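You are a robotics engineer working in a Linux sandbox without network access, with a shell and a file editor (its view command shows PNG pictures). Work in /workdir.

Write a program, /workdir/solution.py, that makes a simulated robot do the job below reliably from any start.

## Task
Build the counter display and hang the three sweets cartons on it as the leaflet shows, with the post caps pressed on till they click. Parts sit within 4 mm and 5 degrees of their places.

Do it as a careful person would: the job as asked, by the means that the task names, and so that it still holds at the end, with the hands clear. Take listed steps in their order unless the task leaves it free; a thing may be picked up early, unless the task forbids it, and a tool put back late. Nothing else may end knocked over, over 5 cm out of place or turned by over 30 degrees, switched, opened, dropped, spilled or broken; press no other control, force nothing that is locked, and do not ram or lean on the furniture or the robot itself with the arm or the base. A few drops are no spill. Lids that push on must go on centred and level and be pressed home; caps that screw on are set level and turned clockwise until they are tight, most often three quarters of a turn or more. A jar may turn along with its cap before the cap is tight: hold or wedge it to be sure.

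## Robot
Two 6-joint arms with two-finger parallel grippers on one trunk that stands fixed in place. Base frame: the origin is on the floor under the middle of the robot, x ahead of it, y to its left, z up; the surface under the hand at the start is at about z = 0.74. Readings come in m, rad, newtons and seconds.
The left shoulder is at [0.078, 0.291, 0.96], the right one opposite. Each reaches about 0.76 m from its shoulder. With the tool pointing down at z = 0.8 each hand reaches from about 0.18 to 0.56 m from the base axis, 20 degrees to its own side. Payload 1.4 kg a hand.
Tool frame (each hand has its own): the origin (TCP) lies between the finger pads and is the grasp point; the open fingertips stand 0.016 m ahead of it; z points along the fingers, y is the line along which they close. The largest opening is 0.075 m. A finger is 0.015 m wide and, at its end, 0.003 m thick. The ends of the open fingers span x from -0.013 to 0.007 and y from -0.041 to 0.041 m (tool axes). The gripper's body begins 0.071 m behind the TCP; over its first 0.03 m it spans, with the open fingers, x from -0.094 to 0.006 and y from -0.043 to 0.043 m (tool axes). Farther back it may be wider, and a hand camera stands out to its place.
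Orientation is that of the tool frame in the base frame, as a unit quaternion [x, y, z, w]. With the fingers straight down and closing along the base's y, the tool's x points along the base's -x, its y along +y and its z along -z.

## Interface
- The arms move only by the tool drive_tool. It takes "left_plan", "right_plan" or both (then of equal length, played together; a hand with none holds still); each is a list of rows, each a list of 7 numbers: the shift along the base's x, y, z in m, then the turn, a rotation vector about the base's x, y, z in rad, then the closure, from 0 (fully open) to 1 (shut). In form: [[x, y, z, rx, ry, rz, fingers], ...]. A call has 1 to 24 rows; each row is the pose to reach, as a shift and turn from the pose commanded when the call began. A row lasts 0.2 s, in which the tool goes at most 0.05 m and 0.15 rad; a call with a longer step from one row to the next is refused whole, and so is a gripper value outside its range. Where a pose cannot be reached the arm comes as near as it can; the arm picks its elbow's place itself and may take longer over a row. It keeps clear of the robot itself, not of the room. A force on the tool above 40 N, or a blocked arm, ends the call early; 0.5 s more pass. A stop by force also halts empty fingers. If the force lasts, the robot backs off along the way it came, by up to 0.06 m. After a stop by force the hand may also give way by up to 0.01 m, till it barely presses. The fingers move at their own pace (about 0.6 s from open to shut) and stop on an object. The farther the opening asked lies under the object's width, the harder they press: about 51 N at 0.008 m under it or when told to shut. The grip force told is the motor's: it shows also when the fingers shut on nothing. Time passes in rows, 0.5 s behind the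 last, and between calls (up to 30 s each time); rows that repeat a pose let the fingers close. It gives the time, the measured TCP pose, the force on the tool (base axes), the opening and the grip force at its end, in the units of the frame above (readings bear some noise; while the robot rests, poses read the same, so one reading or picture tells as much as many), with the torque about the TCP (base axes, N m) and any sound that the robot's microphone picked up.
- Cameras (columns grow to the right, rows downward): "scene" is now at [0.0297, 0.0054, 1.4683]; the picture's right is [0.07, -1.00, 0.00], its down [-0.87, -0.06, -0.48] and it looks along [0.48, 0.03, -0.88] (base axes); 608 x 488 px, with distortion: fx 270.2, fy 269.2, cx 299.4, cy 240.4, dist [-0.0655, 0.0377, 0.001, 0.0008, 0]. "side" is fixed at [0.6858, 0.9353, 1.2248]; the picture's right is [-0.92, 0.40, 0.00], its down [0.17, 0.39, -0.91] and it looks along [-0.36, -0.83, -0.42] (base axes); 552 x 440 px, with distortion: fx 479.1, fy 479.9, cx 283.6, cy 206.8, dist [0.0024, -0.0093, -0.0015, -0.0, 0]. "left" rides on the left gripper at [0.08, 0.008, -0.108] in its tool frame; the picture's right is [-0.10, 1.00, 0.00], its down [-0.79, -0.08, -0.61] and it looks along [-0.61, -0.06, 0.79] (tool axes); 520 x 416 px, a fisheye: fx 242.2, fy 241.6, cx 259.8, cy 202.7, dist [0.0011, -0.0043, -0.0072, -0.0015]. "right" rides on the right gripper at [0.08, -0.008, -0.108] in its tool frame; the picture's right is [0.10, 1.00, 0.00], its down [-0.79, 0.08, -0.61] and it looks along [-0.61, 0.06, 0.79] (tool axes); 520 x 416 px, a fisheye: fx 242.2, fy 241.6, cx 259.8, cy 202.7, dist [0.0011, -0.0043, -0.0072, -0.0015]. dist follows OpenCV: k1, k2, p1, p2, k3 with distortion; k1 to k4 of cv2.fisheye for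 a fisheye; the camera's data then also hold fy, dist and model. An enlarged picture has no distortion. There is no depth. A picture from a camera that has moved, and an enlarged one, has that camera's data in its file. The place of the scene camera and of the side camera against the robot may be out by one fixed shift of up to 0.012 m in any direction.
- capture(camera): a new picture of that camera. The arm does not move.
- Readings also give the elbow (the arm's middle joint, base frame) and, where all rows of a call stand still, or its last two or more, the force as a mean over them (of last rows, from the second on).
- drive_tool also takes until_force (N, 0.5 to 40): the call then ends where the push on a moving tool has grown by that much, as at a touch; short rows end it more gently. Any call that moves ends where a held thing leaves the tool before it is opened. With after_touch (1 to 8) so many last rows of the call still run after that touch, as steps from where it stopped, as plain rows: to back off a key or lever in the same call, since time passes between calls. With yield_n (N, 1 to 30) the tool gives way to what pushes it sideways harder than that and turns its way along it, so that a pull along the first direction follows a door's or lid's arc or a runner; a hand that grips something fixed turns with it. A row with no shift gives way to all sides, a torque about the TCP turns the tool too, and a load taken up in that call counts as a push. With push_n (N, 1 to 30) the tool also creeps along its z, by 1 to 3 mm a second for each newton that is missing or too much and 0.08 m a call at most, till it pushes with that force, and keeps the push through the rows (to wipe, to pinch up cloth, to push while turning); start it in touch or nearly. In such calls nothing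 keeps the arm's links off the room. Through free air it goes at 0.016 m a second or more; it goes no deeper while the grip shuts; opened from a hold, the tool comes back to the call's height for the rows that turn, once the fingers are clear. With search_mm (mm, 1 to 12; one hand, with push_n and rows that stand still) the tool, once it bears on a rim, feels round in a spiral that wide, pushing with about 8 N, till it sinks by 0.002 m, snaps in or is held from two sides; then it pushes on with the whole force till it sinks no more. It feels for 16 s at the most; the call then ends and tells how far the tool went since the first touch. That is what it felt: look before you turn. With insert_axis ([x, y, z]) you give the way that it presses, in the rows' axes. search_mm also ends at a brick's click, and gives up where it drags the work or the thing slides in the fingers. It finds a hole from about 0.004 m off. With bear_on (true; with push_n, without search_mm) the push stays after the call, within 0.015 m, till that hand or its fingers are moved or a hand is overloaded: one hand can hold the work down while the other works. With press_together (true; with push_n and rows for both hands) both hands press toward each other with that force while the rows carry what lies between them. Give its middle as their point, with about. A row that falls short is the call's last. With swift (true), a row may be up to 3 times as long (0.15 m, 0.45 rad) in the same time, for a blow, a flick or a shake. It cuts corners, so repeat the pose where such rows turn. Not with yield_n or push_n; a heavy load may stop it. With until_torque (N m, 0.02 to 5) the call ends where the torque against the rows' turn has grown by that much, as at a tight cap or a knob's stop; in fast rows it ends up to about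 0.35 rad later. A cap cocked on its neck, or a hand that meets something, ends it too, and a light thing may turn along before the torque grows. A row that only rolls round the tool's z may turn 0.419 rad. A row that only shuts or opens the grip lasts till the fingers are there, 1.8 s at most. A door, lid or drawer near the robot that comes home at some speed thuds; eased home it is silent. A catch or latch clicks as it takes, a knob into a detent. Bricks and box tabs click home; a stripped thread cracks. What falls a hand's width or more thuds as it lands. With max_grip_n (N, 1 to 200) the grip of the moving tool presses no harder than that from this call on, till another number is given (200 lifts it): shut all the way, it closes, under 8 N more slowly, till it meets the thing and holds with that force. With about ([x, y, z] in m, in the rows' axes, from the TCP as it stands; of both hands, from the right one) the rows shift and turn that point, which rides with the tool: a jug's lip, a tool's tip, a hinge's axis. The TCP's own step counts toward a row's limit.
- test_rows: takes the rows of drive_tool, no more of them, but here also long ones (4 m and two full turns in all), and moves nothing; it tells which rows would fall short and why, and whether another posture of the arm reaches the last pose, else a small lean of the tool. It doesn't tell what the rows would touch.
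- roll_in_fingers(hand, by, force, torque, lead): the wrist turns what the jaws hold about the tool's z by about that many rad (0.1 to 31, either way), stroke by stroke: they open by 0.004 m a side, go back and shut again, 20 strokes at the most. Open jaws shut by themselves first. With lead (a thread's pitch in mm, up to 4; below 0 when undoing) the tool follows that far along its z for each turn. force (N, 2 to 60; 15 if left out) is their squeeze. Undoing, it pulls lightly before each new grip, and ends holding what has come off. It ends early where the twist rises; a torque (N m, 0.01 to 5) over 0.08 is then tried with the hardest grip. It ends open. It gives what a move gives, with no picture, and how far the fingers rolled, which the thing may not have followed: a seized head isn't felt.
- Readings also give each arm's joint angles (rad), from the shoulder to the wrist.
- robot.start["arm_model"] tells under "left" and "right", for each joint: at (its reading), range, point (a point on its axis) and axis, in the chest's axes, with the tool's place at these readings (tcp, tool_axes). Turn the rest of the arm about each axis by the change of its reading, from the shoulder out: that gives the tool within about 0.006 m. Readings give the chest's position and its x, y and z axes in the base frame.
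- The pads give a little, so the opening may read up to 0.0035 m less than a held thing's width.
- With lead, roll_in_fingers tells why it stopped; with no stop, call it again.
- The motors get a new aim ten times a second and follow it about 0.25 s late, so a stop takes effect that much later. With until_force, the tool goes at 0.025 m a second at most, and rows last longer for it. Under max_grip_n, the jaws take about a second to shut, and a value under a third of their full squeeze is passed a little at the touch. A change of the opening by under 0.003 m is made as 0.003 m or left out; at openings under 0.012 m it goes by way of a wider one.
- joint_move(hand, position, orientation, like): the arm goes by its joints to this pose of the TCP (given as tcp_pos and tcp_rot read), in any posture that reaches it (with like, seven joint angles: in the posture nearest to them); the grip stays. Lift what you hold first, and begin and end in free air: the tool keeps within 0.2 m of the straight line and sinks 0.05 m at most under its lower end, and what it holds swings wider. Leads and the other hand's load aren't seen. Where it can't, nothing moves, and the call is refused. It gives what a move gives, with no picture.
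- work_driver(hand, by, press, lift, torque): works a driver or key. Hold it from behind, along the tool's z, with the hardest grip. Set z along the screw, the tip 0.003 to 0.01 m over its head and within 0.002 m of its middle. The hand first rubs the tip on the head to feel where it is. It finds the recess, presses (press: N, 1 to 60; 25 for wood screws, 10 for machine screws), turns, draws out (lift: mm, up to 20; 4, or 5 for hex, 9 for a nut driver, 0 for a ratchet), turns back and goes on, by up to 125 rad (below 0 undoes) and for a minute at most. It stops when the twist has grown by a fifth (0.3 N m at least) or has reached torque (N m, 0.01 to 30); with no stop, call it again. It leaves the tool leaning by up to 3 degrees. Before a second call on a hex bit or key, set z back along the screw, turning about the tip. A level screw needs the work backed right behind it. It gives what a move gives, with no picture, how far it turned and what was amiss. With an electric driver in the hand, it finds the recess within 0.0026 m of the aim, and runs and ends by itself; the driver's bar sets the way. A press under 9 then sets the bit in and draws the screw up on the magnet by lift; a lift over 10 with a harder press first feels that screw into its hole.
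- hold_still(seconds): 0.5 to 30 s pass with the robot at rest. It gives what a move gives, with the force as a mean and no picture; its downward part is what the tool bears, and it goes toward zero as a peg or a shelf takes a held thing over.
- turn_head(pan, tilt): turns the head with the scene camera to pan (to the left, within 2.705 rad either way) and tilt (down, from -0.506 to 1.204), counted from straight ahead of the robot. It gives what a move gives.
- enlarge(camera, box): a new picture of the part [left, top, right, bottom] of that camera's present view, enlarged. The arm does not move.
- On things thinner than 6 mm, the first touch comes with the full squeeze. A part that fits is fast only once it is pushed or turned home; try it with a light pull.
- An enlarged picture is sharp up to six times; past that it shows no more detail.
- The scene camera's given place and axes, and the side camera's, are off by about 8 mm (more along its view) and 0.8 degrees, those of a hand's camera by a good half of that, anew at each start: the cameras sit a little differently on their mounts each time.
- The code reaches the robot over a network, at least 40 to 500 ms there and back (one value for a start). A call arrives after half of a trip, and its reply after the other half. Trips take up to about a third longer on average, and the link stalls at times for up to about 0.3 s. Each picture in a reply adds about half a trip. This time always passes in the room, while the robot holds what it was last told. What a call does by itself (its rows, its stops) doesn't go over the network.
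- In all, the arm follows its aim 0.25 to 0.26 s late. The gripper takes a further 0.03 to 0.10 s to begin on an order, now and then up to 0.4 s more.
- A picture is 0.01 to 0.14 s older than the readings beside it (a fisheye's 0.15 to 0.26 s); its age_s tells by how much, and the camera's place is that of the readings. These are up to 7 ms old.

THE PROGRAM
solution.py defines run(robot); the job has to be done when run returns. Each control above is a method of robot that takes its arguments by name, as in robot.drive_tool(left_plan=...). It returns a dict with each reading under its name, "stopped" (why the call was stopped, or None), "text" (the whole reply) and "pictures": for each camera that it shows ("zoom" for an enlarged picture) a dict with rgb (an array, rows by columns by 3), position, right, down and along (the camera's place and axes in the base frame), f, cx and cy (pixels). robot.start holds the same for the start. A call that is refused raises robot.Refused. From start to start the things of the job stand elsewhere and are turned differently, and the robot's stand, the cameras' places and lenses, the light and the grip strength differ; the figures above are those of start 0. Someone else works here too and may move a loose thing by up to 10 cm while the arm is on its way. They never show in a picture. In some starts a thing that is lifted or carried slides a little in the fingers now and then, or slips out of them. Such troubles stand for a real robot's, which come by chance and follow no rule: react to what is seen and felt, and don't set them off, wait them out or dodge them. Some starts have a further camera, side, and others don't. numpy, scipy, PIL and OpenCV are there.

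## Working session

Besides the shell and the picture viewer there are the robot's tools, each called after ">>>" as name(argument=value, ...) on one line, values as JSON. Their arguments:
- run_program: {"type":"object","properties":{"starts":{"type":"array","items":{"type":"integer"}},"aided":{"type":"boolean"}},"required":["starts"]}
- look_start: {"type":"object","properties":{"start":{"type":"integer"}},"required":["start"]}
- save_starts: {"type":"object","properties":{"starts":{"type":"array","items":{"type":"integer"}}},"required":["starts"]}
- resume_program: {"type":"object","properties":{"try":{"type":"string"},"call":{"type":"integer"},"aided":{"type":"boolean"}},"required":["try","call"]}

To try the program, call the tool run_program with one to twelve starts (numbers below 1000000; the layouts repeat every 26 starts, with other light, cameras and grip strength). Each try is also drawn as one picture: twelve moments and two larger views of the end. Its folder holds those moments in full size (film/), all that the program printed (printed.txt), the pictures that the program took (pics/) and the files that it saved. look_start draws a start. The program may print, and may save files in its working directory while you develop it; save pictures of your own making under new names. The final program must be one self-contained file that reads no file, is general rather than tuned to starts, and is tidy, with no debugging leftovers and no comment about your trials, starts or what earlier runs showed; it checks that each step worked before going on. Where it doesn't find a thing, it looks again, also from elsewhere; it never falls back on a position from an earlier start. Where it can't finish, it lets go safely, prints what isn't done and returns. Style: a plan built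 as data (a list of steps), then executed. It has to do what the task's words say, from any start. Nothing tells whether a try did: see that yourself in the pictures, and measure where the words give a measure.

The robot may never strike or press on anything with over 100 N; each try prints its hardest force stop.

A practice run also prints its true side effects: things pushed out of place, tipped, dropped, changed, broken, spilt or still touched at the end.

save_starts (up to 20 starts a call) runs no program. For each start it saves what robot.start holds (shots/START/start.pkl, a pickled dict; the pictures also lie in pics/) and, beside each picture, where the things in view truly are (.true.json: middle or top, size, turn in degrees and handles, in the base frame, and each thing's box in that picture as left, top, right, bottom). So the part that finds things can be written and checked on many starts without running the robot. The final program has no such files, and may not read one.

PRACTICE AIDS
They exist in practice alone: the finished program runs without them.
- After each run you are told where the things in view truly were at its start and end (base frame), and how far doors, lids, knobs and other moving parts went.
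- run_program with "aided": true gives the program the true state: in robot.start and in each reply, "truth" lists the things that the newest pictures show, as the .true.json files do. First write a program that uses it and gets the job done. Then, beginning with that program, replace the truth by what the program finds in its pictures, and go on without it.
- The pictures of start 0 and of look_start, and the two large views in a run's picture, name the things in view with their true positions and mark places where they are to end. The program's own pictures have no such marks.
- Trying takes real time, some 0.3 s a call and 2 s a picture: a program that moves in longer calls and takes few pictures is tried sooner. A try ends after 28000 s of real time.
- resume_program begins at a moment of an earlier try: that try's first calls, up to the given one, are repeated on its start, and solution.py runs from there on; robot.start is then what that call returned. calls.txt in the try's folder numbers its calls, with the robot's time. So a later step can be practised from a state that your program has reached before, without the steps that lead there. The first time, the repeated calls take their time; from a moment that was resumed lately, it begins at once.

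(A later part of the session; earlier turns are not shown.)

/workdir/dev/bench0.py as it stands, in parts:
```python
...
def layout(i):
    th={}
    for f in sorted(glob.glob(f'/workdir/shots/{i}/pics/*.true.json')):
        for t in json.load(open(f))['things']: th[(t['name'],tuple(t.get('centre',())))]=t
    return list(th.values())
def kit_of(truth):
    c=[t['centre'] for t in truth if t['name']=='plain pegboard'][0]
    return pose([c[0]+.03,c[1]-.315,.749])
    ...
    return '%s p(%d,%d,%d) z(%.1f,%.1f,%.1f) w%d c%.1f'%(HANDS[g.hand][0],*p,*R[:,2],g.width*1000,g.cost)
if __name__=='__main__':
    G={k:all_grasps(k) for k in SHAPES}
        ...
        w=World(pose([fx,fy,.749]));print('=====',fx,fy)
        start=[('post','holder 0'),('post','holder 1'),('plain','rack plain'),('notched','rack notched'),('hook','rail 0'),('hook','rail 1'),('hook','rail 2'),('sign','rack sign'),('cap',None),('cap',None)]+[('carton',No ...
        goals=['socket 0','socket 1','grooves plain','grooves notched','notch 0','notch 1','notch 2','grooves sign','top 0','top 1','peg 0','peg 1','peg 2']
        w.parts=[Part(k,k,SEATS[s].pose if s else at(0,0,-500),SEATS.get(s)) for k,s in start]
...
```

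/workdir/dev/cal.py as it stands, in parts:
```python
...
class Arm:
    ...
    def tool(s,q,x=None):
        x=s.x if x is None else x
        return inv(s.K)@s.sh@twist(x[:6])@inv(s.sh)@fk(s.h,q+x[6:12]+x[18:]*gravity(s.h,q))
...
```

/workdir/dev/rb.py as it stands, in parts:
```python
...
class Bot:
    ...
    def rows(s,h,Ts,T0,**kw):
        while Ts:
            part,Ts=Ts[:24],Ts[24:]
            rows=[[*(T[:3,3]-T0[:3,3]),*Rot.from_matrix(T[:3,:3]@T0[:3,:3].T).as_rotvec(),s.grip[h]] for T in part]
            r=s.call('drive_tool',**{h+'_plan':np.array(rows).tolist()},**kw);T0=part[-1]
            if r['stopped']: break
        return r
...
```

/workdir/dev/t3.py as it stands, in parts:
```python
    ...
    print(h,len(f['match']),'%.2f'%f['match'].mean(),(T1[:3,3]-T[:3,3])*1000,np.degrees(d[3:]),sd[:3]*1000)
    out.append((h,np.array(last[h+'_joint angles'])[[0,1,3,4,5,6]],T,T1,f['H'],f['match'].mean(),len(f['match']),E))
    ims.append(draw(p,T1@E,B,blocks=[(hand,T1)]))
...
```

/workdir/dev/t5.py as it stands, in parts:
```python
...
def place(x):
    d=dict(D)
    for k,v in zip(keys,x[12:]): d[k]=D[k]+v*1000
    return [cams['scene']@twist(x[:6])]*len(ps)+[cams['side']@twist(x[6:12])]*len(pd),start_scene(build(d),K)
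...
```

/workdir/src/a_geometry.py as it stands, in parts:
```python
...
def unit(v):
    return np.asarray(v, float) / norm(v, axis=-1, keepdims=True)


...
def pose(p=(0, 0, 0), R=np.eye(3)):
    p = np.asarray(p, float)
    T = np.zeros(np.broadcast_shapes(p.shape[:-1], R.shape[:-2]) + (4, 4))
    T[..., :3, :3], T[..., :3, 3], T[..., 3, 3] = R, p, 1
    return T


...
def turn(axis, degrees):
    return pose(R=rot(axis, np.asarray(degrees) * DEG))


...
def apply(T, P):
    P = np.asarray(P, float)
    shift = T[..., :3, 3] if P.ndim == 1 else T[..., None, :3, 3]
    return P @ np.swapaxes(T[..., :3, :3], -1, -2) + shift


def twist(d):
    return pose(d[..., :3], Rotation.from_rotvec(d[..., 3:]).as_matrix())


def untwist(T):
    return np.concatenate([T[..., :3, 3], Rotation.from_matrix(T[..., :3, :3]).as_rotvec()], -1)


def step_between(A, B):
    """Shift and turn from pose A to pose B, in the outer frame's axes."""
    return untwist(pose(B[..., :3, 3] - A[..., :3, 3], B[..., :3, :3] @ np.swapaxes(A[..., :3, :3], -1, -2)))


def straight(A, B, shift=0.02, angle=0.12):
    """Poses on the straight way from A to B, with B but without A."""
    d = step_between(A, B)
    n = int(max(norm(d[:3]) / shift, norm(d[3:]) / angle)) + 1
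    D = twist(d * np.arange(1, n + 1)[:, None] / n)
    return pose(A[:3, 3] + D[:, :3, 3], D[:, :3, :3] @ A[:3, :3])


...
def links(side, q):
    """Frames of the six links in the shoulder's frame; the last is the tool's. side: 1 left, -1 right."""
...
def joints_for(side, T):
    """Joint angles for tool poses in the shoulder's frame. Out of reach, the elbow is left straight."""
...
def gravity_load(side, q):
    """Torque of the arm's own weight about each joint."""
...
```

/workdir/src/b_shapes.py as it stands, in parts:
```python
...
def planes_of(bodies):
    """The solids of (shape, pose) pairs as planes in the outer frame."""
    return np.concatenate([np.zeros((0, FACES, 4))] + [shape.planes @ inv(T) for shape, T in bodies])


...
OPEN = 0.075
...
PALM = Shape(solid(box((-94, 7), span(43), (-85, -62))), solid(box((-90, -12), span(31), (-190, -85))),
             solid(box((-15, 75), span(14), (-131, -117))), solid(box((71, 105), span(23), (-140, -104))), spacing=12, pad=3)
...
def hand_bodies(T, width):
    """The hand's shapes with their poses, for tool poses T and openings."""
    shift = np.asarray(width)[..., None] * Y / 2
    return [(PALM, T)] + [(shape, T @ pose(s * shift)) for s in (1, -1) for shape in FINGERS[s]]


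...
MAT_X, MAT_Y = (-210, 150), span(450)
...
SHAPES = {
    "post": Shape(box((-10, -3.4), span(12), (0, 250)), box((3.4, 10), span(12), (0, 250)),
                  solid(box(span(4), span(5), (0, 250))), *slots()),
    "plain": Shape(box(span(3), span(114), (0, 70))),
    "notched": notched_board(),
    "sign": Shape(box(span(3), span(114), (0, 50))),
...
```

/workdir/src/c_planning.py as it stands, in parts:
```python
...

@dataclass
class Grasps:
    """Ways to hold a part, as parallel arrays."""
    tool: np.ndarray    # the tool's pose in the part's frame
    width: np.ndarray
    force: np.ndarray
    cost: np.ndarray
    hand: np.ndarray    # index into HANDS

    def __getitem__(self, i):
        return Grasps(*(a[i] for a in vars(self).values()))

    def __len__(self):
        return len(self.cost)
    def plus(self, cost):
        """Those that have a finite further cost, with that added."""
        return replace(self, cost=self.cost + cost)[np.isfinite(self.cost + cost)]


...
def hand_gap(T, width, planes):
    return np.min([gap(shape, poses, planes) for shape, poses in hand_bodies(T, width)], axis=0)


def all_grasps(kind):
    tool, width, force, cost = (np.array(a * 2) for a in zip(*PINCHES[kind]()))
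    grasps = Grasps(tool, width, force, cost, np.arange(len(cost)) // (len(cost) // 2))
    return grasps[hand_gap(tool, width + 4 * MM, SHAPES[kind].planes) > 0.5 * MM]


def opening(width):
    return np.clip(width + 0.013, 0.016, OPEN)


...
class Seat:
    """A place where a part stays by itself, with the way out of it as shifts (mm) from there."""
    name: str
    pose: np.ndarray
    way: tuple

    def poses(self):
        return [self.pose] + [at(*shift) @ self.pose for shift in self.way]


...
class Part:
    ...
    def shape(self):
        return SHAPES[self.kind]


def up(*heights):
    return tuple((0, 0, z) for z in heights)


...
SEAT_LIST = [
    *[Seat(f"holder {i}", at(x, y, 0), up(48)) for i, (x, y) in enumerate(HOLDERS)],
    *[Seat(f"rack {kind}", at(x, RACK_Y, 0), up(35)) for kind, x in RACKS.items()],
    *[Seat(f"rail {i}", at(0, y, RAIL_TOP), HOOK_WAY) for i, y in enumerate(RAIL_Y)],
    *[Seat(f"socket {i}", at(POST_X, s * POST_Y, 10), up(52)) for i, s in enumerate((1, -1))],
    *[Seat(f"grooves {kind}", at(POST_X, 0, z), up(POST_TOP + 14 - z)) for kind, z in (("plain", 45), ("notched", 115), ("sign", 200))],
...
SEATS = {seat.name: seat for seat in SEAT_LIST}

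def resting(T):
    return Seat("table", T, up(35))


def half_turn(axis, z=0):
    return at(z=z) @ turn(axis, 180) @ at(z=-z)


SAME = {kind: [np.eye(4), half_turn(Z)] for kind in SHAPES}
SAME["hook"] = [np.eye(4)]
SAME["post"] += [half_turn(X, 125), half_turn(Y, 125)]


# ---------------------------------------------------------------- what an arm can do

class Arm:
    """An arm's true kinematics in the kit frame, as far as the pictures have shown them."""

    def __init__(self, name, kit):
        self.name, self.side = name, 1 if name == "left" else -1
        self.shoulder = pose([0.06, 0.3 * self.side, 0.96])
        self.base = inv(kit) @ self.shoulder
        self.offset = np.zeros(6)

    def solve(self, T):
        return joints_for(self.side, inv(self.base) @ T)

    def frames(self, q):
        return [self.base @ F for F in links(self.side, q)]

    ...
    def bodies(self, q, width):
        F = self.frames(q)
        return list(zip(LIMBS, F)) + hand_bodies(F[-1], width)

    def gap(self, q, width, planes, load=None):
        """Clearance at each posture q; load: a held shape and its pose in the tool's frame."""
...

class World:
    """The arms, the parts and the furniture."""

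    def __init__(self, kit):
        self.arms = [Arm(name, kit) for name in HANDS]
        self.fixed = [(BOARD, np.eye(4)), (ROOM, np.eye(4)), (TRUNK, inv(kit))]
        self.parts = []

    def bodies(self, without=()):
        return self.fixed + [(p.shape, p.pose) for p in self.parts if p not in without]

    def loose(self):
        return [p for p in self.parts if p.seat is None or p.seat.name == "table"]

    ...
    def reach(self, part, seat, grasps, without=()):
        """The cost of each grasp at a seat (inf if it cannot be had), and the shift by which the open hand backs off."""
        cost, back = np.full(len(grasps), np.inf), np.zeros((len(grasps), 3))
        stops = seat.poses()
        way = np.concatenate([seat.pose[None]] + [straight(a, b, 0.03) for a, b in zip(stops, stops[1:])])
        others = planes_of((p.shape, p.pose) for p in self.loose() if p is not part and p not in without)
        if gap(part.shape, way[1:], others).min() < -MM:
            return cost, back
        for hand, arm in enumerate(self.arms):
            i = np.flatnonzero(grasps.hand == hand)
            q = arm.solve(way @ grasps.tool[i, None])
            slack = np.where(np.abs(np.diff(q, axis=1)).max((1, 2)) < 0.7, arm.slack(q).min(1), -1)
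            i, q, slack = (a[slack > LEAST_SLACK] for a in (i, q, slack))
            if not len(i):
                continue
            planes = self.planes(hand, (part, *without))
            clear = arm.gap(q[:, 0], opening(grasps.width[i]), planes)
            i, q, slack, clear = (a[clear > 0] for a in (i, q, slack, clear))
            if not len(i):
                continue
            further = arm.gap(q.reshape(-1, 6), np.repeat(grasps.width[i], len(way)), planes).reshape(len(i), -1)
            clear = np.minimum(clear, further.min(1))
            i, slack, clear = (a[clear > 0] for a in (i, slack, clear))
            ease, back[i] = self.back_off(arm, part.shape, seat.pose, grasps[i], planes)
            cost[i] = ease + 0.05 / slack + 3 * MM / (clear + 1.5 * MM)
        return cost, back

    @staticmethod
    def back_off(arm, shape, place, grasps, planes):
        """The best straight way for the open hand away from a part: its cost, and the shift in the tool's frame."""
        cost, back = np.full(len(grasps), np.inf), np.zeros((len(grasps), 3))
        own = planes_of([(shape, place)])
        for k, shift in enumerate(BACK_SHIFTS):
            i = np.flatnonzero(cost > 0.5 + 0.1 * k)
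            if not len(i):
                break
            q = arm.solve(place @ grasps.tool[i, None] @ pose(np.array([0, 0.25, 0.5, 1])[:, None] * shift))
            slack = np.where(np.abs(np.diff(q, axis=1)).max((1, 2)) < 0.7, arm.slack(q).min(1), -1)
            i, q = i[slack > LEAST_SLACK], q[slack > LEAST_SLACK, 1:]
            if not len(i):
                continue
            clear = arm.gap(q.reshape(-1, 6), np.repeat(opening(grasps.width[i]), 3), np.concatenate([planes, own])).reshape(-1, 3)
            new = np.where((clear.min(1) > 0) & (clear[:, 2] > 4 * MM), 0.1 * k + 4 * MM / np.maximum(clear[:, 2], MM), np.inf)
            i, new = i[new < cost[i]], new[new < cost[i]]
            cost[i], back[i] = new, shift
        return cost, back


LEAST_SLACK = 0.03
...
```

```bash
cd /workdir
python - <<'E'
p='src/c_planning.py';s=open(p).read()
s=s.replace('''    way: tuple

''','''    way: tuple
    cost: float = 0.0

''')
s=s.replace('''def resting(T):
    return Seat("table", T, up(35))
''','''def resting(T, cost=0.0):
    return Seat("table", T, up(35), cost)
''')
s=s.replace('''SAME["post"] += [half_turn(X, 125), half_turn(Y, 125)]
''','''SAME["post"] += [half_turn(X, 125), half_turn(Y, 125)]
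SET_DOWN = {"cap": [at(), at(z=12.5) @ turn(Y, 90) @ at(z=-7.5), at(z=14.5) @ turn(X, 90) @ at(z=-7.5)],
            "carton": [at(), at(z=17) @ turn(Y, 90) @ at(z=-40)]}
FIXTURES = {"post": ("holder", "socket"), "hook": ("rail", "notch"), "plain": ("rack plain",),
            "notched": ("rack notched",), "sign": ("rack sign",)}


def variants(kind, seat):
    """The seat for each way round that the part may sit in it. A panel may be let go a little above its end."""
    drops = (0, 14, 24) if seat.name.startswith("grooves") else (0,)
    return [Seat(seat.name, at(z=d) @ seat.pose @ same, tuple(np.array(seat.way) - d * Z), seat.cost + d / 20)
            for d in drops for same in SAME[kind]]
''')
s=s.replace('''class World:
    """The arms, the parts and the furniture."""
''','''@dataclass
class Leg:
    """What to do with a held part: put it into a seat, or hold it out in the air for the other hand's grasp."""
    cost: float
    grasp: Grasps
    seat: Seat
    taker: Grasps = None
    final: bool = False


class World:
    """The arms, the parts and the furniture."""
''')
s=s.replace('''        self.parts = []

''','''        self.parts = []
        self.kit = kit
        self.grasps = {kind: all_grasps(kind) for kind in SHAPES}

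''',1)
s=s.replace('''        if gap(part.shape, way[1:], others).min() < -MM:
            return cost, back
''','''        if gap(part.shape, way[-1:], others).min() < 0:
            return cost, back
''')
s=s.replace('''        return cost, back


LEAST_SLACK''','''        return cost, back

    def at_seats(self, part, seats, grasps, without):
        """For each grasp the cost at the best of the seats, and that seat's index."""
        costs = np.array([self.reach(part, seat, grasps, without)[0] + seat.cost for seat in seats])
        return costs.min(0), costs.argmin(0)

    def pickups(self, part, without=()):
        grasps = self.grasps[part.kind]
        return grasps.plus(self.reach(part, replace(part.seat, pose=part.pose), grasps, without)[0])

    def route(self, part, starts, goal, without=()):
        """The first leg of the cheapest way to bring a part, held with one of the starts, into the goal seat."""
        if not len(starts):
            return None
        seats = variants(part.kind, goal)
        cost, which = self.at_seats(part, seats, starts, without)
        i = (starts.cost + cost).argmin()
        best = Leg(starts.cost[i] + cost[i], starts[i], seats[which[i]], final=True)
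        if best.cost > starts.cost.min() + REGRASP + 1:
            grasps = self.grasps[part.kind]
            ends = grasps.plus(self.at_seats(part, seats, grasps, without)[0])
            best = min([best, *self.regrasps(part, starts, ends, without, goal)], key=lambda leg: leg.cost)
            if len(ends) and not np.isfinite(best.cost):
                best = min([best, *self.regrasps(part, starts, self.detours(part, ends, without, goal), without, goal)],
                           key=lambda leg: leg.cost)
        return best if np.isfinite(best.cost) else None

    def regrasps(self, part, starts, ends, without, goal):
        """Legs after which the part can be had with one of the ends."""
        if not len(ends):
            return []
        starts, ends = starts[np.argsort(starts.cost)[:60]], ends[np.argsort(ends.cost)[:80]]
        legs = self.set_downs(part, starts, ends, without, self.spare_seats(part, goal))
        if not legs or part.kind not in SET_DOWN:
            legs += self.handovers(part, starts, ends, without)
        return legs

    def detours(self, part, ends, without, goal):
        """Grasps from which one more regrasp leads to one of the ends."""
        grasps, seats = self.grasps[part.kind], self.spare_seats(part, goal)
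        hope = self.hopes(np.array([s.pose for s in seats]).reshape(-1, 4, 4), ends).min(1)
        seats = [seats[i] for i in np.argsort(hope)[:40]]
        seats = [replace(s, cost=s.cost + (ends.cost + self.reach(part, s, ends, without)[0]).min()) for s in seats]
        seats = [s for s in seats if np.isfinite(s.cost)][:12]
        cost = self.at_seats(part, seats, grasps, without)[0] if seats else np.full(len(grasps), np.inf)
        for end in (ends[i] for i in np.argsort(ends.cost)[:6]):
            apart = (grasps.hand != end.hand) & self.apart(end, grasps)
            cost = np.minimum(cost, np.where(apart, end.cost + 3, np.inf))
        return grasps.plus(cost + REGRASP)

    def spare_seats(self, part, goal=None):
        """Free places where the part can be put down for a while."""
        if part.kind in FIXTURES:
            taken = [p.seat.name for p in self.parts if p.seat and p is not part]
            built = any(p.seat and p.seat.name == "grooves notched" for p in self.parts)
            return [v for s in SEAT_LIST if s.name.startswith(FIXTURES[part.kind]) and s.name not in taken
                    and (built or not s.name.startswith("notch")) for v in variants(part.kind, s)[:2]]
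        rng, n = np.random.default_rng(1), 2500
        faces = np.array(SET_DOWN[part.kind])
        face = rng.integers(len(faces), size=n) * (rng.random(n) < 0.6)
        spots = rng.uniform([MAT_X[0] + 40, MAT_Y[0] + 30, 0], [MAT_X[1] - 40, MAT_Y[1] - 30, 0], (n, 3)) * MM
        T = pose(spots, rot(Z, rng.uniform(0, 2 * np.pi, n))) @ faces[face]
        planes = planes_of(self.bodies([part]))
        beside = planes[(planes @ np.array([0, 0, -0.02, 1])).max(1) > 0.021]
        free = gap(part.shape, T, beside) > 0.018
        return [resting(t, 0.5 * (f > 0)) for t, f in zip(T[free], face[free])]

    def hopes(self, places, grasps):
        """A quick lower bound of the cost of each grasp at each of the part's poses."""
        cost = np.full((len(places), len(grasps)), np.inf)
        for hand, arm in enumerate(self.arms):
            T = places[:, None] @ grasps.tool[grasps.hand == hand]
            slack = arm.slack(arm.solve(T))
            above = (T[..., 2, :3] @ PALM.corners.T).min(-1) + T[..., 2, 3] > 0.005
            cost[:, grasps.hand == hand] = np.where(above & (slack > 2 * LEAST_SLACK), 0.1 / np.maximum(slack, 0.01), np.inf)
        return cost + grasps.cost

    def set_downs(self, part, starts, ends, without, seats):
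        places = np.array([s.pose for s in seats]).reshape(-1, 4, 4)
        hope = self.hopes(places, starts).min(1) + self.hopes(places, ends).min(1) + [s.cost for s in seats]
        legs = []
        for k in np.argsort(hope)[:min(np.isfinite(hope).sum(), 80)]:
            before = starts.cost + self.reach(part, seats[k], starts, without)[0]
            if np.isfinite(before.min()):
                after = (ends.cost + self.reach(part, seats[k], ends, without)[0]).min()
                if np.isfinite(after):
                    legs.append(Leg(before.min() + after + seats[k].cost + REGRASP, starts[before.argmin()], seats[k]))
            if len(legs) == 8:
                break
        return legs

    @staticmethod
    def apart(one, others):
        """Which of the other grasps leave the two hands clear of each other."""
        planes = planes_of(hand_bodies(one.tool, opening(one.width)))
        return hand_gap(others.tool, opening(others.width), planes) > 0.008

    def handovers(self, part, starts, ends, without):
        rng, n = np.random.default_rng(2), 1500
        middles = apply(inv(self.kit), rng.uniform([0.25, -0.15, 0.93], [0.42, 0.2, 1.12], (n, 3)))
        places = pose(middles, Rotation.random(n, rng).as_matrix()) @ pose(-part.shape.centre)
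        places = places[gap(part.shape, places, planes_of(self.bodies([part, *without]))) >= 0.03]
        give, take = self.hopes(places, starts), self.hopes(places, ends)
        options = []
        for a in range(len(starts)):
            b = np.flatnonzero(ends.hand != starts.hand[a])
            b = b[self.apart(starts[a], ends[b])]
            if len(b):
                hope = give[:, a] + take[:, b].min(1)
                options += [(hope[p], p, a, b[take[p, b].argmin()]) for p in np.argsort(hope)[:max(3, 40 // len(starts))]]
        legs = []
        for hope, p, a, b in sorted(o for o in options if np.isfinite(o[0]))[:40]:
            cost = hope + sum(self.meeting(part, places[p], *pair, without)[0] for pair in ((starts[a], ends[b]), (ends[b], starts[a])))
            if np.isfinite(cost):
                legs.append(Leg(cost + REGRASP, starts[a], Seat("air", places[p], ()), ends[b]))
            if len(legs) == 4:
                break
        return legs

    def meeting(self, part, place, mine, other, without=()):
        """Cost and back-off shift for one hand of a handover while the other holds the part at place."""
        arm, second = self.arms[mine.hand], self.arms[other.hand]
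        planes = planes_of(self.bodies([part, *without]) + second.bodies(second.solve(place @ other.tool), opening(other.width)))
        clear = arm.gap(arm.solve(place @ mine.tool)[None], opening(mine.width), planes)[0]
        cost, back = self.back_off(arm, part.shape, place, mine[None], planes)
        return cost[0] + (0.008 / clear if clear > 0.006 else np.inf), back[0]

    def path(self, hand, q0, q1, width, planes, load=None):
        """Postures from q0 to q1 between which the arm can move straight; None if there are none."""
        arm, rng = self.arms[hand], np.random.default_rng(3)
        ends = np.array([q0, q1])
        end_gaps, end_slack = arm.gap(ends, width, planes, load), arm.slack(ends).min()

        def free(q):
            allowed = (end_gaps - 0.002 + 0.06 * norm((q[:, None] - ends) * LEVER, axis=2)).min(1)
            return arm.gap(q, width, planes, load) >= np.minimum(allowed, 0.018)

        for count in (0, 150, 500, 1500):
            nodes = q0 + rng.random((count, 1)) * (q1 - q0) + rng.normal(size=(count, 6)) * rng.uniform(0.05, 0.7, (count, 1))
            nodes[::3] += rng.choice([-1, 1], (len(nodes[::3]), 1)) * 0.5 * (q1 - q0) * rng.random((len(nodes[::3]), 1))
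            nodes = nodes[arm.slack(nodes) > min(end_slack, 0.1)]
            nodes = np.vstack([ends, nodes[free(nodes)]])
            length = norm((nodes[:, None] - nodes) * LEVER, axis=2) + 0.08
            checked = set()
            for _ in range(20 + count // 4):
                before = dijkstra(length, indices=0, return_predecessors=True)[1]
                if before[1] < 0:
                    break
                chain = [1]
                while chain[0]:
                    chain.insert(0, before[chain[0]])
                for a, b in zip(chain, chain[1:]):
                    if (a, b) not in checked and not free(np.linspace(nodes[a], nodes[b], int(length[a, b] / 0.012))).all():
                        length[a, b] = length[b, a] = 0
                        break
                    checked.add((a, b))
                else:
                    return nodes[chain]
        return None


REGRASP = 3.0
LEVER = np.array([0.5, 0.5, 0.4, 0.3, 0.25, 0.15])
LEAST_SLACK''')
open(p,'w').write(s)
E
cat > dev/bench1.py <<'E'
from bench0 import *
import copy
def loose_of(truth,K):
    out=[]
    for t in truth:
        n=t['name']
        if 'carton' in n or 'cap' in n:
            kind='cap' if 'cap' in n else 'carton'
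            c=apply(inv(K),t['centre']);h=7.5 if kind=='cap' else 48
            # yaw is that of the long (y) axis
            R=rot(Z,(t['yaw']-90)*DEG)@rot(Y,t['tilt']*DEG)
            T=pose(c,R)@at(z=-h)
            if t['tilt']==0: T[2,3]=0 if c[2]>h*MM-.003 else -.009
            out.append(Part(n,kind,T,resting(T),n.split()[0] if kind=='carton' else None))
    return out
def kit_parts():
    start=[('post','holder 0'),('post','holder 1'),('plain','rack plain'),('notched','rack notched'),('hook','rail 0'),('hook','rail 1'),('hook','rail 2'),('sign','rack sign')]
    return [Part(k,k,SEATS[s].pose,SEATS[s]) for k,s in start]
GOALS=['socket 0','socket 1','grooves plain','grooves notched','notch 0','notch 1','notch 2','grooves sign','top 0','top 1','peg 0','peg 1','peg 2']
def bring(w,p,goal,without=()):
    out='';held=None;total=None
    for _ in range(5):
        leg=w.route(p,held if held is not None else w.pickups(p,without),goal,without)
        if leg is None: return None,out+' FAIL'
        total=total or leg.cost
        out+=' %s>%s'%(HANDS[leg.grasp.hand][0],'goal' if leg.final else leg.seat.name)
        held=None if leg.taker is None else replace(leg.taker[None],cost=np.zeros(1))
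        p.pose=leg.seat.pose;p.seat=leg.seat
        if leg.final: p.pose=goal.pose;return total,out
    return None,out+' LOOP'
if __name__=='__main__':
    for i in map(int,sys.argv[1:]):
        tr=layout(i);K=kit_of(tr);w=World(K);L=loose_of(tr,K);t0=time.time()
        caps=sorted([p for p in L if p.kind=='cap'],key=lambda p:-p.pose[1,3])
        w.parts=kit_parts()+caps+[p for c in ('red','yellow','pink') for p in L if p.colour==c]
        line='%d (%.3f %.2f):'%(i,*K[:2,3])
        for p,g in zip(w.parts,GOALS):
            keep=p.pose,p.seat
            c,o=bring(w,p,SEATS[g])
            if c is None:
                p.pose,p.seat=keep
                c,o=bring(w,p,SEATS[g],[x for x in w.loose() if x is not p]);o=' BLOCKED'+o
            p.pose,p.seat=SEATS[g].pose,SEATS[g]
            if c is None or c>5 or 'BLOCKED' in o: line+=' [%s%s %.1f]'%(g.replace('grooves ',''),o.replace('>goal',''),c or -1)
        print(line,'%.0fs'%(time.time()-t0),flush=True)
E
cd dev; export OMP_NUM_THREADS=1 OPENBLAS_NUM_THREADS=1; (python bench1.py $(seq 0 12) > /tmp/b1.txt 2>&1 &  python bench1.py $(seq 13 25) > /tmp/b2.txt 2>&1; wait); cat /tmp/b1.txt /tmp/b2.txt
```

```text
0 (0.415 0.08): [plain l>air r 6.7] [notch 2 r>rail 1 r>rail 0 l 12.3] [top 0 l>table l 7.4] [top 1 BLOCKED FAIL -1.0] [peg 2 r>table l 6.5] 5s
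1 (0.465 0.08): [plain l>air r 6.7] [sign l>air r 7.9] 4s
2 (0.515 0.08): [plain l>air r 7.6] [notch 0 BLOCKED l 1.6] [sign l>air r 7.4] [top 1 r>table r 7.4] [peg 1 BLOCKED FAIL -1.0] 6s
3 (0.515 0.08): [plain l>air r 6.8] [notch 2 r>rail 1 r 6.5] [sign l>air r 7.4] [top 1 BLOCKED FAIL -1.0] [peg 0 r>table l 5.7] 5s
4 (0.415 -0.07): [plain l>air r 6.8] [notch 0 r>notch 1 l 5.9] [top 1 l>table r 7.1] [peg 1 r>table l 7.1] 4s
5 (0.415 0.08): [plain l>air r 6.7] [notch 2 r>rail 1 l 7.2] [top 0 l>table l 7.3] [peg 0 r>table r 5.8] 3s
6 (0.415 0.08): [plain l>air r 7.8] [notch 2 r>rail 1 l 6.6] [top 0 BLOCKED FAIL -1.0] [peg 0 r>table r 5.6] [peg 1 l>table r 6.9] 5s
7 (0.415 0.08): [plain l>air r 6.7] [notch 2 BLOCKED r>rail 0 l 6.5] [top 1 BLOCKED FAIL -1.0] [peg 0 l>table r 5.7] 5s
8 (0.515 0.13): [plain l>air r 7.6] [notch 0 l>notch 1 l 6.6] [sign l>air r 7.3] 4s
9 (0.515 -0.02): [plain l>air r 6.4] [sign l>air r 7.3] [top 0 BLOCKED FAIL -1.0] [top 1 r>table r 7.7] [peg 1 r>table l 6.1] 5s
10 (0.465 0.03): [plain l>air r 6.5] [sign l>air r 6.5] [top 0 l>table l 7.0] [top 1 r>table r 7.0] [peg 1 BLOCKED FAIL -1.0] 4s
11 (0.415 -0.07): [plain l>air r 6.8] [notch 0 r>notch 1 l 5.9] [notch 2 BLOCKED r 2.3] [top 1 r>table r 7.3] [peg 0 r>table l 6.0] 5s
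12 (0.465 0.03): [plain l>air r 6.3] [notch 0 BLOCKED r 1.8] [notch 1 BLOCKED r 1.6] [sign l>air r 6.5] 7s
13 (0.465 -0.02): [plain l>air r 7.8] [notch 2 r>rail 0 r 6.9] [sign l>air r 6.5] [top 1 r>table r 7.2] [peg 2 r>table l 6.0] 5s
14 (0.415 0.03): [plain l>air r 6.7] [notch 2 r>rail 0 l 6.6] [top 1 BLOCKED FAIL -1.0] [peg 0 r>table r 6.2] 3s
15 (0.465 0.13): [plain l>air r 6.9] [sign l>air r 7.3] [top 1 r>table l 8.6] [peg 2 r>table l 6.4] 5s
16 (0.415 0.03): [plain l>air r 7.7] [notch 1 r>rail 0 l 7.6] [notch 2 r>rail 0 l 7.0] [peg 2 r>table l 6.4] 3s
17 (0.465 0.03): [plain l>air r 6.5] [sign l>air r 6.5] [top 0 r>table l 7.2] [peg 2 r>table l 7.8] 4s
18 (0.415 0.08): [plain l>air r 6.7] [notch 0 l>notch 1 r 7.3] [notch 2 r>rail 1 l 7.4] [top 0 l>table l 6.9] [peg 0 r>table r 7.1] 4s
19 (0.365 0.13): [plain l>air r 7.6] [notch 2 r>rail 1 l 7.0] [top 0 BLOCKED FAIL -1.0] [peg 1 r>table r 6.9] [peg 2 r>table r 6.6] 4s
20 (0.465 0.03): [plain l>air r 6.5] [notch 2 BLOCKED r 2.0] [sign l>air r 6.5] [peg 0 r>table r 5.9] 5s
21 (0.465 -0.07): [plain l>air r 7.7] [notch 1 r>rail 0 r 7.4] [sign l>air r 8.0] [top 1 BLOCKED FAIL -1.0] 4s
22 (0.415 -0.02): [plain l>air r 8.1] [notch 0 r>notch 1 r 6.0] [peg 0 r>table r 5.8] 4s
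23 (0.465 0.03): [plain l>air r 6.3] [notch 0 BLOCKED r 1.8] [notch 2 r>rail 1 r 6.7] [sign l>air r 6.5] [top 1 l>table r 7.1] [peg 1 r>table l 6.4] [peg 2 r>table l 6.5] 9s
24 (0.465 0.13): [plain l>air r 6.7] [notch 0 l>notch 1 r 6.0] [notch 1 BLOCKED l 1.4] [sign l>air r 7.4] [peg 0 r>table l 7.1] [peg 1 r>table r 6.3] 7s
25 (0.515 -0.02): [plain l>air r 6.4] [notch 1 r>rail 0 r 7.1] [sign l>air r 7.3] [top 0 l>table l 7.8] [peg 0 r>table l 5.5] [peg 1 r>table l 6.4] 7s
```

```bash
cd /workdir
cat > src/d_vision.py <<'E'
from c_planning import *  # DEV


# ---------------------------------------------------------------- pictures and edge fitting

class Picture:
    def __init__(self, data):
        self.rgb = data["rgb"]
        self.size = np.array(self.rgb.shape[1::-1])
        self.focal = np.array([data["f"], data.get("fy", data["f"])])
        self.middle = np.array([data["cx"], data["cy"]]) - 0.5
        self.model, self.dist = data.get("model"), np.array(data.get("dist", [0.0] * 5))
        axes = np.array([data["right"], data["down"], data["along"]]).T
        self.told = pose(data["position"], Rotation.from_matrix(axes).as_matrix())
        self.smooth = cv2.GaussianBlur(np.sqrt(self.rgb.astype(np.float32) + 4), (0, 0), 0.7)

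    def project(self, P):
        """Pixels of points in the camera's frame."""
        k = self.dist
        if self.model == "fisheye":
            r = np.hypot(P[..., 0], P[..., 1]) + 1e-12
            t = np.minimum(np.arctan2(r, P[..., 2]), 1.3)
            xy = P[..., :2] * (t * np.polyval([*k[::-1], 1], t * t) / r)[..., None]
        else:
            xy = P[..., :2] / np.maximum(P[..., 2:], 1e-3)
            x, y = xy[..., 0], xy[..., 1]
            r2 = np.minimum(x * x + y * y, 3)
            xy = xy * np.polyval([k[4], k[1], k[0], 1], r2)[..., None] + np.stack(
                [2 * k[2] * x * y + k[3] * (r2 + 2 * x * x), k[2] * (r2 + 2 * y * y) + 2 * k[3] * x * y], -1)
        return xy * self.focal + self.middle

    def rays(self, uv):
        K = np.array([[self.focal[0], 0, self.middle[0]], [0, self.focal[1], self.middle[1]], [0, 0, 1]])
        undistort = cv2.fisheye.undistortPoints if self.model == "fisheye" else cv2.undistortPoints
        xy = undistort(np.asarray(uv, float).reshape(-1, 1, 2), K, self.dist).reshape(-1, 2)
        return unit(np.c_[xy, np.ones(len(xy))])

    def shows(self, P, border=3):
        uv = self.project(P)
        inside = (P[..., 2] > 0.02) & (uv > border).all(-1) & (uv < self.size - 1 - border).all(-1)
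        return inside & (norm(uv - self.middle, axis=-1) < 0.47 * self.size[0] - border) if self.model == "fisheye" else inside


def hidden(P, eye, planes, skin=0.0004):
    """Which points have a solid between them and the eye."""
    at_eye = planes @ np.append(eye, 1)
    planes, at_eye = planes[at_eye.max(1) > 0], at_eye[at_eye.max(1) > 0]
    height = (planes[..., :3] @ P.T + planes[..., 3:] + skin).astype(np.float32)
    rise = at_eye[..., None].astype(np.float32) + skin - height
    t = -height / np.where(np.abs(rise) < 1e-9, 1e-9, rise)
    return (np.where(rise < 0, t, 0).max(1).clip(0) < np.where(rise >= 0, t, 1).min(1).clip(None, 1)).any(0)


def edge_pieces(pic, camera, shapes, poses, chunk=14, most=10):
    """Short visible pieces of the shapes' edges: the shape's index, the middle and half the piece in its frame."""
    owner = np.concatenate([np.full(len(s.edges), k) for k, s in enumerate(shapes)])
    edges = np.concatenate([s.edges for s in shapes])
    seen, n = apply((inv(camera) @ poses)[owner], edges), 24
    P = seen[:, :1] + ((np.arange(n) + 0.5) / n)[:, None] * (seen[:, 1:] - seen[:, :1])
    inside = pic.shows(P, -20)
    length = (norm(np.gradient(pic.project(P), axis=1), axis=-1) * inside).sum(1)
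    count = np.where(length < 4, 0, np.clip(length // chunk, 1, most)).astype(int)
    first, last = inside.argmax(1) / n, 1 - inside[:, ::-1].argmax(1) / n
    e = np.repeat(np.arange(len(edges)), count)
    share = ((last - first)[e] / count[e])[:, None]
    index = (np.arange(len(e)) - np.repeat(np.cumsum(count) - count, count))[:, None]
    along = edges[e, 1] - edges[e, 0]
    middle, half = edges[e, 0] + (first[e, None] + (index + 0.5) * share) * along, 0.4 * share * along
    P = apply(poses[owner[e]], np.stack([middle - half, middle, middle + half], 1))
    ok = pic.shows(apply(inv(camera), P)).all(1)
    ok[ok] = ~hidden(P[ok].reshape(-1, 3), camera[:3, 3], planes_of(zip(shapes, poses))).reshape(-1, 3).any(1)
    return owner[e][ok], middle[ok], half[ok]


def edge_hits(pic, uv, along, reach):
    """The five clearest steps of colour across each edge piece: their offsets in pixels and their strengths."""
    across = unit(along) @ [[0, 1], [-1, 0]]
    along = along * np.minimum(1, 12 / norm(along, axis=1, keepdims=True))
    offsets = np.arange(-(n := int(min(reach.max(), 70)) + 3), n + 1)
    grid = (uv[:, None, None] + offsets[:, None] * across[:, None, None]
            + np.linspace(-1, 1, 7)[:, None, None] * along[:, None, None]).astype(np.float32).reshape(-1, len(offsets), 2)
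    colour = cv2.remap(pic.smooth, grid, None, cv2.INTER_LINEAR, borderMode=cv2.BORDER_REPLICATE).reshape(len(uv), 7, -1, 3)
    slope = colour[:, :, 2:] - colour[:, :, :-2]
    step, noise = norm(slope.mean(1), axis=-1), norm(slope.std(1), axis=-1)
    before, peak, after = step[:, :-2], step[:, 1:-1], step[:, 2:]
    offset = offsets[2:-2] + 0.5 * (after - before) / np.maximum(2 * peak - before - after, 1e-6)
    strength = (peak - 0.8 * noise[:, 1:-1] - 0.05).clip(0)
    strength = np.where((peak > before) & (peak >= after) & (np.abs(offset) < reach[:, None]), strength / (strength + 0.35), 0)
    best = np.argsort(-strength * np.exp(-0.5 * (offset / reach[:, None]) ** 2), axis=1)[:, :5]
    return np.take_along_axis(offset, best, 1), np.take_along_axis(strength, best, 1)


def guesses(J, offset, strength, prior, sigma, order, width=200):
    """Beam search over which step belongs to which edge piece; gives the likeliest changes of the unknowns."""
    x, P, score = np.zeros((1, J.shape[1])), prior[None], np.zeros(1)
    for i in order:
        gain = P @ J[i]
        variance = gain @ J[i] + sigma[i] ** 2
        miss = offset[i] - (x @ J[i])[:, None]
        likely = np.log((strength[i] + 1e-9) * 14 / np.sqrt(variance)[:, None]) - 0.5 * miss**2 / variance[:, None]
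        total = (score[:, None] + np.c_[likely, np.full(len(x), -1.0)]).ravel()
        keep = np.argsort(-total)[:width]
        keep = keep[total[keep] > total.max() - 15]
        h, c = np.divmod(keep, miss.shape[1] + 1)
        K = gain[h] / variance[h, None] * (c < miss.shape[1])[:, None]
        x = x[h] + K * miss[h, c.clip(0, miss.shape[1] - 1), None]
        P, score = P[h] - K[:, :, None] * gain[h, None], total[keep]
    return x


def refine(J, offset, strength, weight, x0, x, sigma):
    """Robust least squares from many first guesses x at once: the best, its information, each piece's match."""
    for k in (3, 2, 1.4, 1, 1, 1):
        w = strength * np.exp(-0.5 * ((offset - (x @ J.T)[..., None]) / (k * sigma[:, None])) ** 2)
        total, match = w.sum(2), w.max(2)
        trust = total / (total + 0.08) * np.sqrt(match) / (k * sigma) ** 2
        H = weight + (J.T * trust[:, None]) @ J
        x = np.linalg.solve(H, ((trust * (w * offset).sum(2) / (total + 1e-12)) @ J - weight @ x0)[..., None])[..., 0]
    best = (np.log1p(8 * match).sum(1) - 0.5 * (((x + x0) @ weight) * (x + x0)).sum(1)).argmax()
    return x[best], H[best], match[best]


@dataclass
class Fit:
    x: np.ndarray
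    information: np.ndarray
    owner: np.ndarray   # for each edge piece, the shape that it belongs to
    match: np.ndarray   # and how well the picture agrees with it

    def quality(self, k):
        match = self.match[self.owner == k]
        return match.sum() / (len(match) + 3)


def fit_edges(pics, shapes, place, prior, rounds=3, slack=0.0003):
    """Finds the unknowns x for which the edges fit the pictures. place(x) gives the cameras' and the shapes' poses."""
    n, eps, rng = len(prior), 1e-5, np.random.default_rng(0)
    weight, spread = np.linalg.inv(prior), prior
    fit = Fit(np.zeros(n), weight, np.zeros(0), np.zeros(0))
    for k in range(rounds):
        cameras, poses = (np.array(a) for a in zip(*[place(fit.x + d) for d in eps * np.eye(n + 1, n, -1)]))
        data = []
        for c, pic in enumerate(pics):
            owner, middle, half = edge_pieces(pic, cameras[0, c], shapes, poses[0])
            if not len(owner):
                continue
            T = (inv(cameras[:, c, None]) @ poses)[:, owner]
            P = apply(T, middle[:, None])[:, :, 0]
            uv = pic.project(P)
            along = pic.project(apply(T[0], (middle + half)[:, None])[:, 0]) - uv[0]
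            J = ((uv[1:] - uv[0]) * (unit(along) @ [[0, 1], [-1, 0]])).sum(2).T / eps
            sigma = np.hypot(0.5, slack * pic.focal[0] / norm(P[0], axis=1))
            reach = 3 * np.sqrt(((J @ spread) * J).sum(1) + sigma**2) + 1.5
            data.append((J, *edge_hits(pic, uv[0], along, reach), sigma, owner))
        if not data:
            break
        J, offset, strength, sigma, owner = (np.concatenate(d) for d in zip(*data))
        starts = [np.zeros((1, n))]
        for _ in range(3 if k == 0 else 0):
            good = rng.permutation(np.flatnonzero(strength.max(1) > 0.3))
            rank = np.array([(owner[good[:i]] == owner[g]).sum() for i, g in enumerate(good)])
            starts.append(guesses(J, offset, strength, prior, 2 * sigma, good[np.argsort(rank, kind="stable")[:80]])[::12])
        change, information, match = refine(J, offset, strength, weight, fit.x, np.vstack(starts), sigma)
        fit = Fit(fit.x + change, information, owner, match)
        spread = 30 * np.linalg.inv(information) + prior * (0.02 if k == 0 else 0.002)
    return fit


def sigmas(shift_mm, turn_deg):
    return np.r_[np.ones(3) * shift_mm * MM, np.ones(3) * turn_deg * DEG]


# ---------------------------------------------------------------- calibration

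class Calibration:
    """Learns from the hand camera how an arm's readings differ from its true pose.

    Unknowns: the shoulder's place (6), joint offsets (6), the camera's seat (6), the joints' sag per N m (6).
    """

    def __init__(self, arm, told_mount):
        self.arm, self.told_base, self.told_mount = arm, arm.base, told_mount
        self.x = np.r_[np.zeros(18), np.array([0, 0.03, 0.1, 0.25, 0.4, 0]) * DEG]
        self.cov = np.diag(np.r_[sigmas(9, 0.8), 0.015, 0.015, 0.015, 0.04, 0.03, 0.04, sigmas(4, 0.4),
                                 np.array([0.001, 0.03, 0.08, 0.15, 0.2, 0.001]) * DEG] ** 2)
        self.learn(np.zeros(24))

    def learn(self, change):
        self.x = self.x + change
        self.arm.base = self.told_base @ twist(self.x[:6])
        self.arm.offset = self.bend(np.array([0, 0.6, 1.3, 0.8, np.pi / 2, 0]))

    @property
    def mount(self):
        return twist(self.x[12:18]) @ self.told_mount

    def bend(self, read):
        return self.x[6:12] + self.x[18:] * gravity_load(self.arm.side, read)

    def true_joints(self, read):
        return read + self.bend(read)

    def read_joints(self, q):
        return q - self.bend(q - self.arm.offset)

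    def tool(self, read):
        return self.arm.frames(self.true_joints(read))[-1]

    def expect(self, read):
        """The camera's pose at these readings, how it changes with the unknowns, and the scatter beyond them."""
        x = self.x + 1e-5 * np.eye(31, 24, -1)
        q = read + 1e-5 * np.eye(31, 6, -25) + x[:, 6:12] + x[:, 18:] * gravity_load(self.arm.side, read)
        C = self.told_base @ twist(x[:, :6]) @ links(self.arm.side, q)[-1] @ twist(x[:, 12:18]) @ self.told_mount
        J = untwist(inv(C[0]) @ C[1:]).T / 1e-5
        return C[0], J[:, :24], J[:, 24:] @ J[:, 24:].T * 0.0015**2 + np.diag(sigmas(0.4, 0.06) ** 2)

    def update(self, J, scatter, prior, found, cov):
        """Takes in a camera pose that was fitted under this prior."""
        information = (np.linalg.inv(cov) - np.linalg.inv(prior)) / 3
        pull = np.linalg.solve(cov, found) / 3
        soften = np.linalg.inv(np.eye(6) + information @ scatter)
        self.cov = np.linalg.inv(np.linalg.inv(self.cov) + J.T @ soften @ information @ J)
        self.learn(self.cov @ J.T @ soften @ pull)
E
cat > src/e_robot.py <<'E'
from d_vision import *  # DEV


# ---------------------------------------------------------------- moving and looking

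class Trouble(Exception):
    """A step did not go as planned; the job looks again and goes on from what it finds."""


def read_joints(reply, name):
    return np.array(reply[name + "_joint angles"])[[0, 1, 3, 4, 5, 6]]


class Hand:
    """One arm with its gripper and camera. Poses are true ones, in the kit frame."""

    def __init__(self, rig, index):
        self.rig, self.index, self.name = rig, index, HANDS[index]
        self.arm = rig.world.arms[index]
        start = rig.robot.start
        told = self.arm.shoulder @ links(self.arm.side, read_joints(start, self.name))[-1]
        self.calibration = Calibration(self.arm, inv(told) @ Picture(start["pictures"][self.name]).told)
        self.local = np.eye(4)      # what the last picture showed beyond the calibration
        self.closure = 0.0
        self.part = self.grasp = None

    def reading(self, what):
        return self.rig.reply[f"{self.name}_{what}"]

    @property
    def read(self):
        return read_joints(self.rig.reply, self.name)

    @property
    def joints(self):
        return self.calibration.true_joints(self.read)

    @property
    def tool(self):
        return self.local @ self.calibration.tool(self.read)

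    @property
    def load(self):
        return self.part and (self.part.shape, inv(self.grasp.tool))

    def bodies(self):
        return self.arm.bodies(self.joints, self.reading("width"))

    def drive(self, postures, **options):
        """Goes through true postures, a row each; tells why it stopped, if it did."""
        told = links(self.arm.side, np.array([self.read] + [self.calibration.read_joints(q) for q in postures]))[-1]
        for first in range(0, len(postures), 24):
            rows = step_between(told[first], told[first + 1:first + 25])
            plan = np.c_[rows, np.full(len(rows), self.closure)].tolist()
            stopped = self.rig.call("drive_tool", **{self.name + "_plan": plan}, **options)["stopped"]
            if stopped:
                break
        if self.part:
            self.part.pose = self.tool @ inv(self.grasp.tool)
            if self.reading("width") < self.grasp.width * 0.4:
                raise Trouble(f"the {self.part.name} slipped out")
        return stopped

    def slide(self, *stops, step=0.012, **options):
        """Goes straight to each of the tool poses in turn."""
        poses = np.concatenate([[*straight(a, b, step, 0.08), b] for a, b in zip((self.tool, *stops), stops)])
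        return self.drive(self.arm.solve(inv(self.local) @ poses), **options)

    def settle(self, T, tolerance=0.5 * MM):
        """Takes up what the soft joints leave over."""
        for _ in range(3):
            miss = step_between(self.tool, T)
            if norm(miss[:3]) + 0.04 * norm(miss[3:]) < tolerance:
                break
            self.slide(T)

    def travel(self, q, width=None):
        """Goes to a posture round everything that is in the way; the fingers take the opening meanwhile."""
        other = self.rig.hands[1 - self.index]
        self.local = np.eye(4)
        planes = planes_of(self.rig.world.bodies([self.part]) + other.bodies())
        widest = max(self.reading("width"), width or 0)
        path = self.rig.world.path(self.index, self.joints, q, widest, planes, self.load)
        if path is None:
            raise Trouble(f"no free way for the {self.name} arm")
        if width is not None:
            self.closure = 1 - width / OPEN
        postures = []
        for a, b in zip(path, path[1:]):
            fine = self.arm.frames(np.linspace(a, b, 41))[-1]
            steps = step_between(fine[:-1], fine[1:])
            rate = max(norm(steps[:, :3], axis=1).max() / 0.045, norm(steps[:, 3:], axis=1).max() / 0.138, np.abs(b - a).max() / 10)
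            n = int(40 * rate) + 1
            postures += [a + (b - a) * t / n for t in (0.4, *(np.arange(n - 1) + 1.3), n - 0.15, n)]
        stopped = self.drive(postures)
        miss = norm(step_between(self.tool, self.arm.frames(q)[-1])[:3])
        if stopped or miss > 0.02:
            raise Trouble(f"the {self.name} arm did not get through: {stopped}")

    def travel_to(self, T, width=None):
        self.travel(self.arm.solve(T), width)

    def park(self):
        if not self.part and np.abs(self.joints - PARKED).max() > 0.15:
            self.travel(PARKED)

    def fingers(self, closure, **options):
        self.closure = closure
        self.rig.call("drive_tool", **{self.name + "_plan": [[0] * 6 + [closure]]}, **options)

    def take(self, part, grasp):
        self.fingers(1, max_grip_n=float(grasp.force))
        if not grasp.width - 0.004 < self.reading("width") < grasp.width + 0.003 or self.reading("width") < 0.0015:
            self.fingers(1 - opening(grasp.width) / OPEN)
            return False
        self.part, self.grasp = part, replace(grasp, cost=0.0)
        part.seat = None
        return True

    def let_go(self):
        width, self.part, self.grasp = self.grasp.width, None, None
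        self.fingers(1 - opening(width) / OPEN)


class Rig:
    """The robot with both hands, the head camera and what is known of the things before it."""

    def __init__(self, robot, reply, kit, head):
        self.robot, self.reply = robot, reply
        self.world = World(kit)
        self.head, self.head_picture = head
        self.hands = [Hand(self, i) for i in (0, 1)]

    def call(self, control, **arguments):
        try:
            reply = getattr(self.robot, control)(**arguments)
        except self.robot.Refused as refusal:
            raise Trouble(f"{control} was refused: {refusal}")
        if "left_width" in reply:
            self.reply = reply
        return reply

    def capture(self, camera):
        return Picture(self.call("capture", camera=camera)["pictures"][camera])

    def enlarge(self, camera, whole, points):
        """An enlarged picture round points, which are given in the camera's frame."""
        uv = whole.project(points).clip(0, whole.size)
        width = np.clip((np.ptp(uv, axis=0) * [1, 1.25]).max() * 1.15 + 20, whole.size[0] / 6, whole.size[0])
        half = np.array([0.5, 0.4]) * width
        middle = ((uv.min(0) + uv.max(0)) / 2).clip(half, whole.size - half)
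        box = np.r_[middle - half, middle + half].astype(int).tolist()
        return Picture(self.call("enlarge", camera=camera, box=box)["pictures"]["zoom"])

    def look(self, hand, doubts=(), near=(), far=()):
        """Fits the hand's camera, and each part in doubts (part: sigmas in its own axes), to new pictures.

        near and far are groups of points to enlarge with the hand's camera and with the head's.
        Gives how well each of those parts matches.
        """
        calibration, doubts = hand.calibration, dict(doubts)
        pics = [self.capture(hand.name)]
        read = joints_for(hand.arm.side, inv(hand.arm.shoulder) @ pics[0].told @ inv(calibration.told_mount))
        camera, J, scatter = calibration.expect(read)
        pics += [self.enlarge(hand.name, pics[0], apply(inv(camera), points)) for points in near]
        from_hand = len(pics)
        pics += [self.enlarge("scene", self.head_picture, apply(inv(self.head), points)) for points in far]
        unmount = inv(calibration.mount)
        if hand.part:
            hand.part.pose = camera @ unmount @ inv(hand.grasp.tool)
        parts = list(doubts) + [p for p in self.world.parts if p not in doubts]
        own = hand.arm.bodies(hand.joints, hand.reading("width"))
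        bodies = [(p.shape, p.pose) for p in parts] + self.world.fixed + self.hands[1 - hand.index].bodies() + own
        shapes, poses = [b[0] for b in bodies], np.array([b[1] for b in bodies])
        riding = [k for k, p in enumerate(parts) if p is hand.part] + list(range(len(bodies) - len(own), len(bodies)))
        centres = pose(np.array([p.shape.centre for p in doubts]).reshape(-1, 3))

        def place(x):
            moves = twist(x.reshape(-1, 6))
            T = poses.copy()
            T[:len(doubts)] = T[:len(doubts)] @ centres @ moves[2:] @ inv(centres)
            T[riding] = camera @ moves[0] @ inv(camera) @ T[riding]
            return [camera @ moves[0]] * from_hand + [self.head @ moves[1]] * len(far), T

        prior = np.diag(np.concatenate([np.zeros(6), sigmas(0.3, 0.03), *doubts.values()]) ** 2)
        prior[:6, :6] = 2 * (J @ calibration.cov @ J.T + scatter)
        fit = fit_edges(pics, shapes, place, prior)
        cameras, found = place(fit.x)
        calibration.update(J, scatter, prior[:6, :6], fit.x[:6], np.linalg.inv(fit.information)[:6, :6])
        tool = cameras[0] @ inv(calibration.mount)
        hand.local = tool @ inv(calibration.tool(read))
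        quality = {part: fit.quality(k) for k, part in enumerate(doubts)}
        for k, part in enumerate(doubts):
            if quality[part] > SEEN:
                part.pose = found[k]
                if part is hand.part:
                    hand.grasp = replace(hand.grasp, tool=inv(part.pose) @ tool)
        self.trace(hand, pics, cameras, shapes, found, fit, doubts)  # DEV
        return quality


SEEN = 0.2
E
```

```text
(no output)
```

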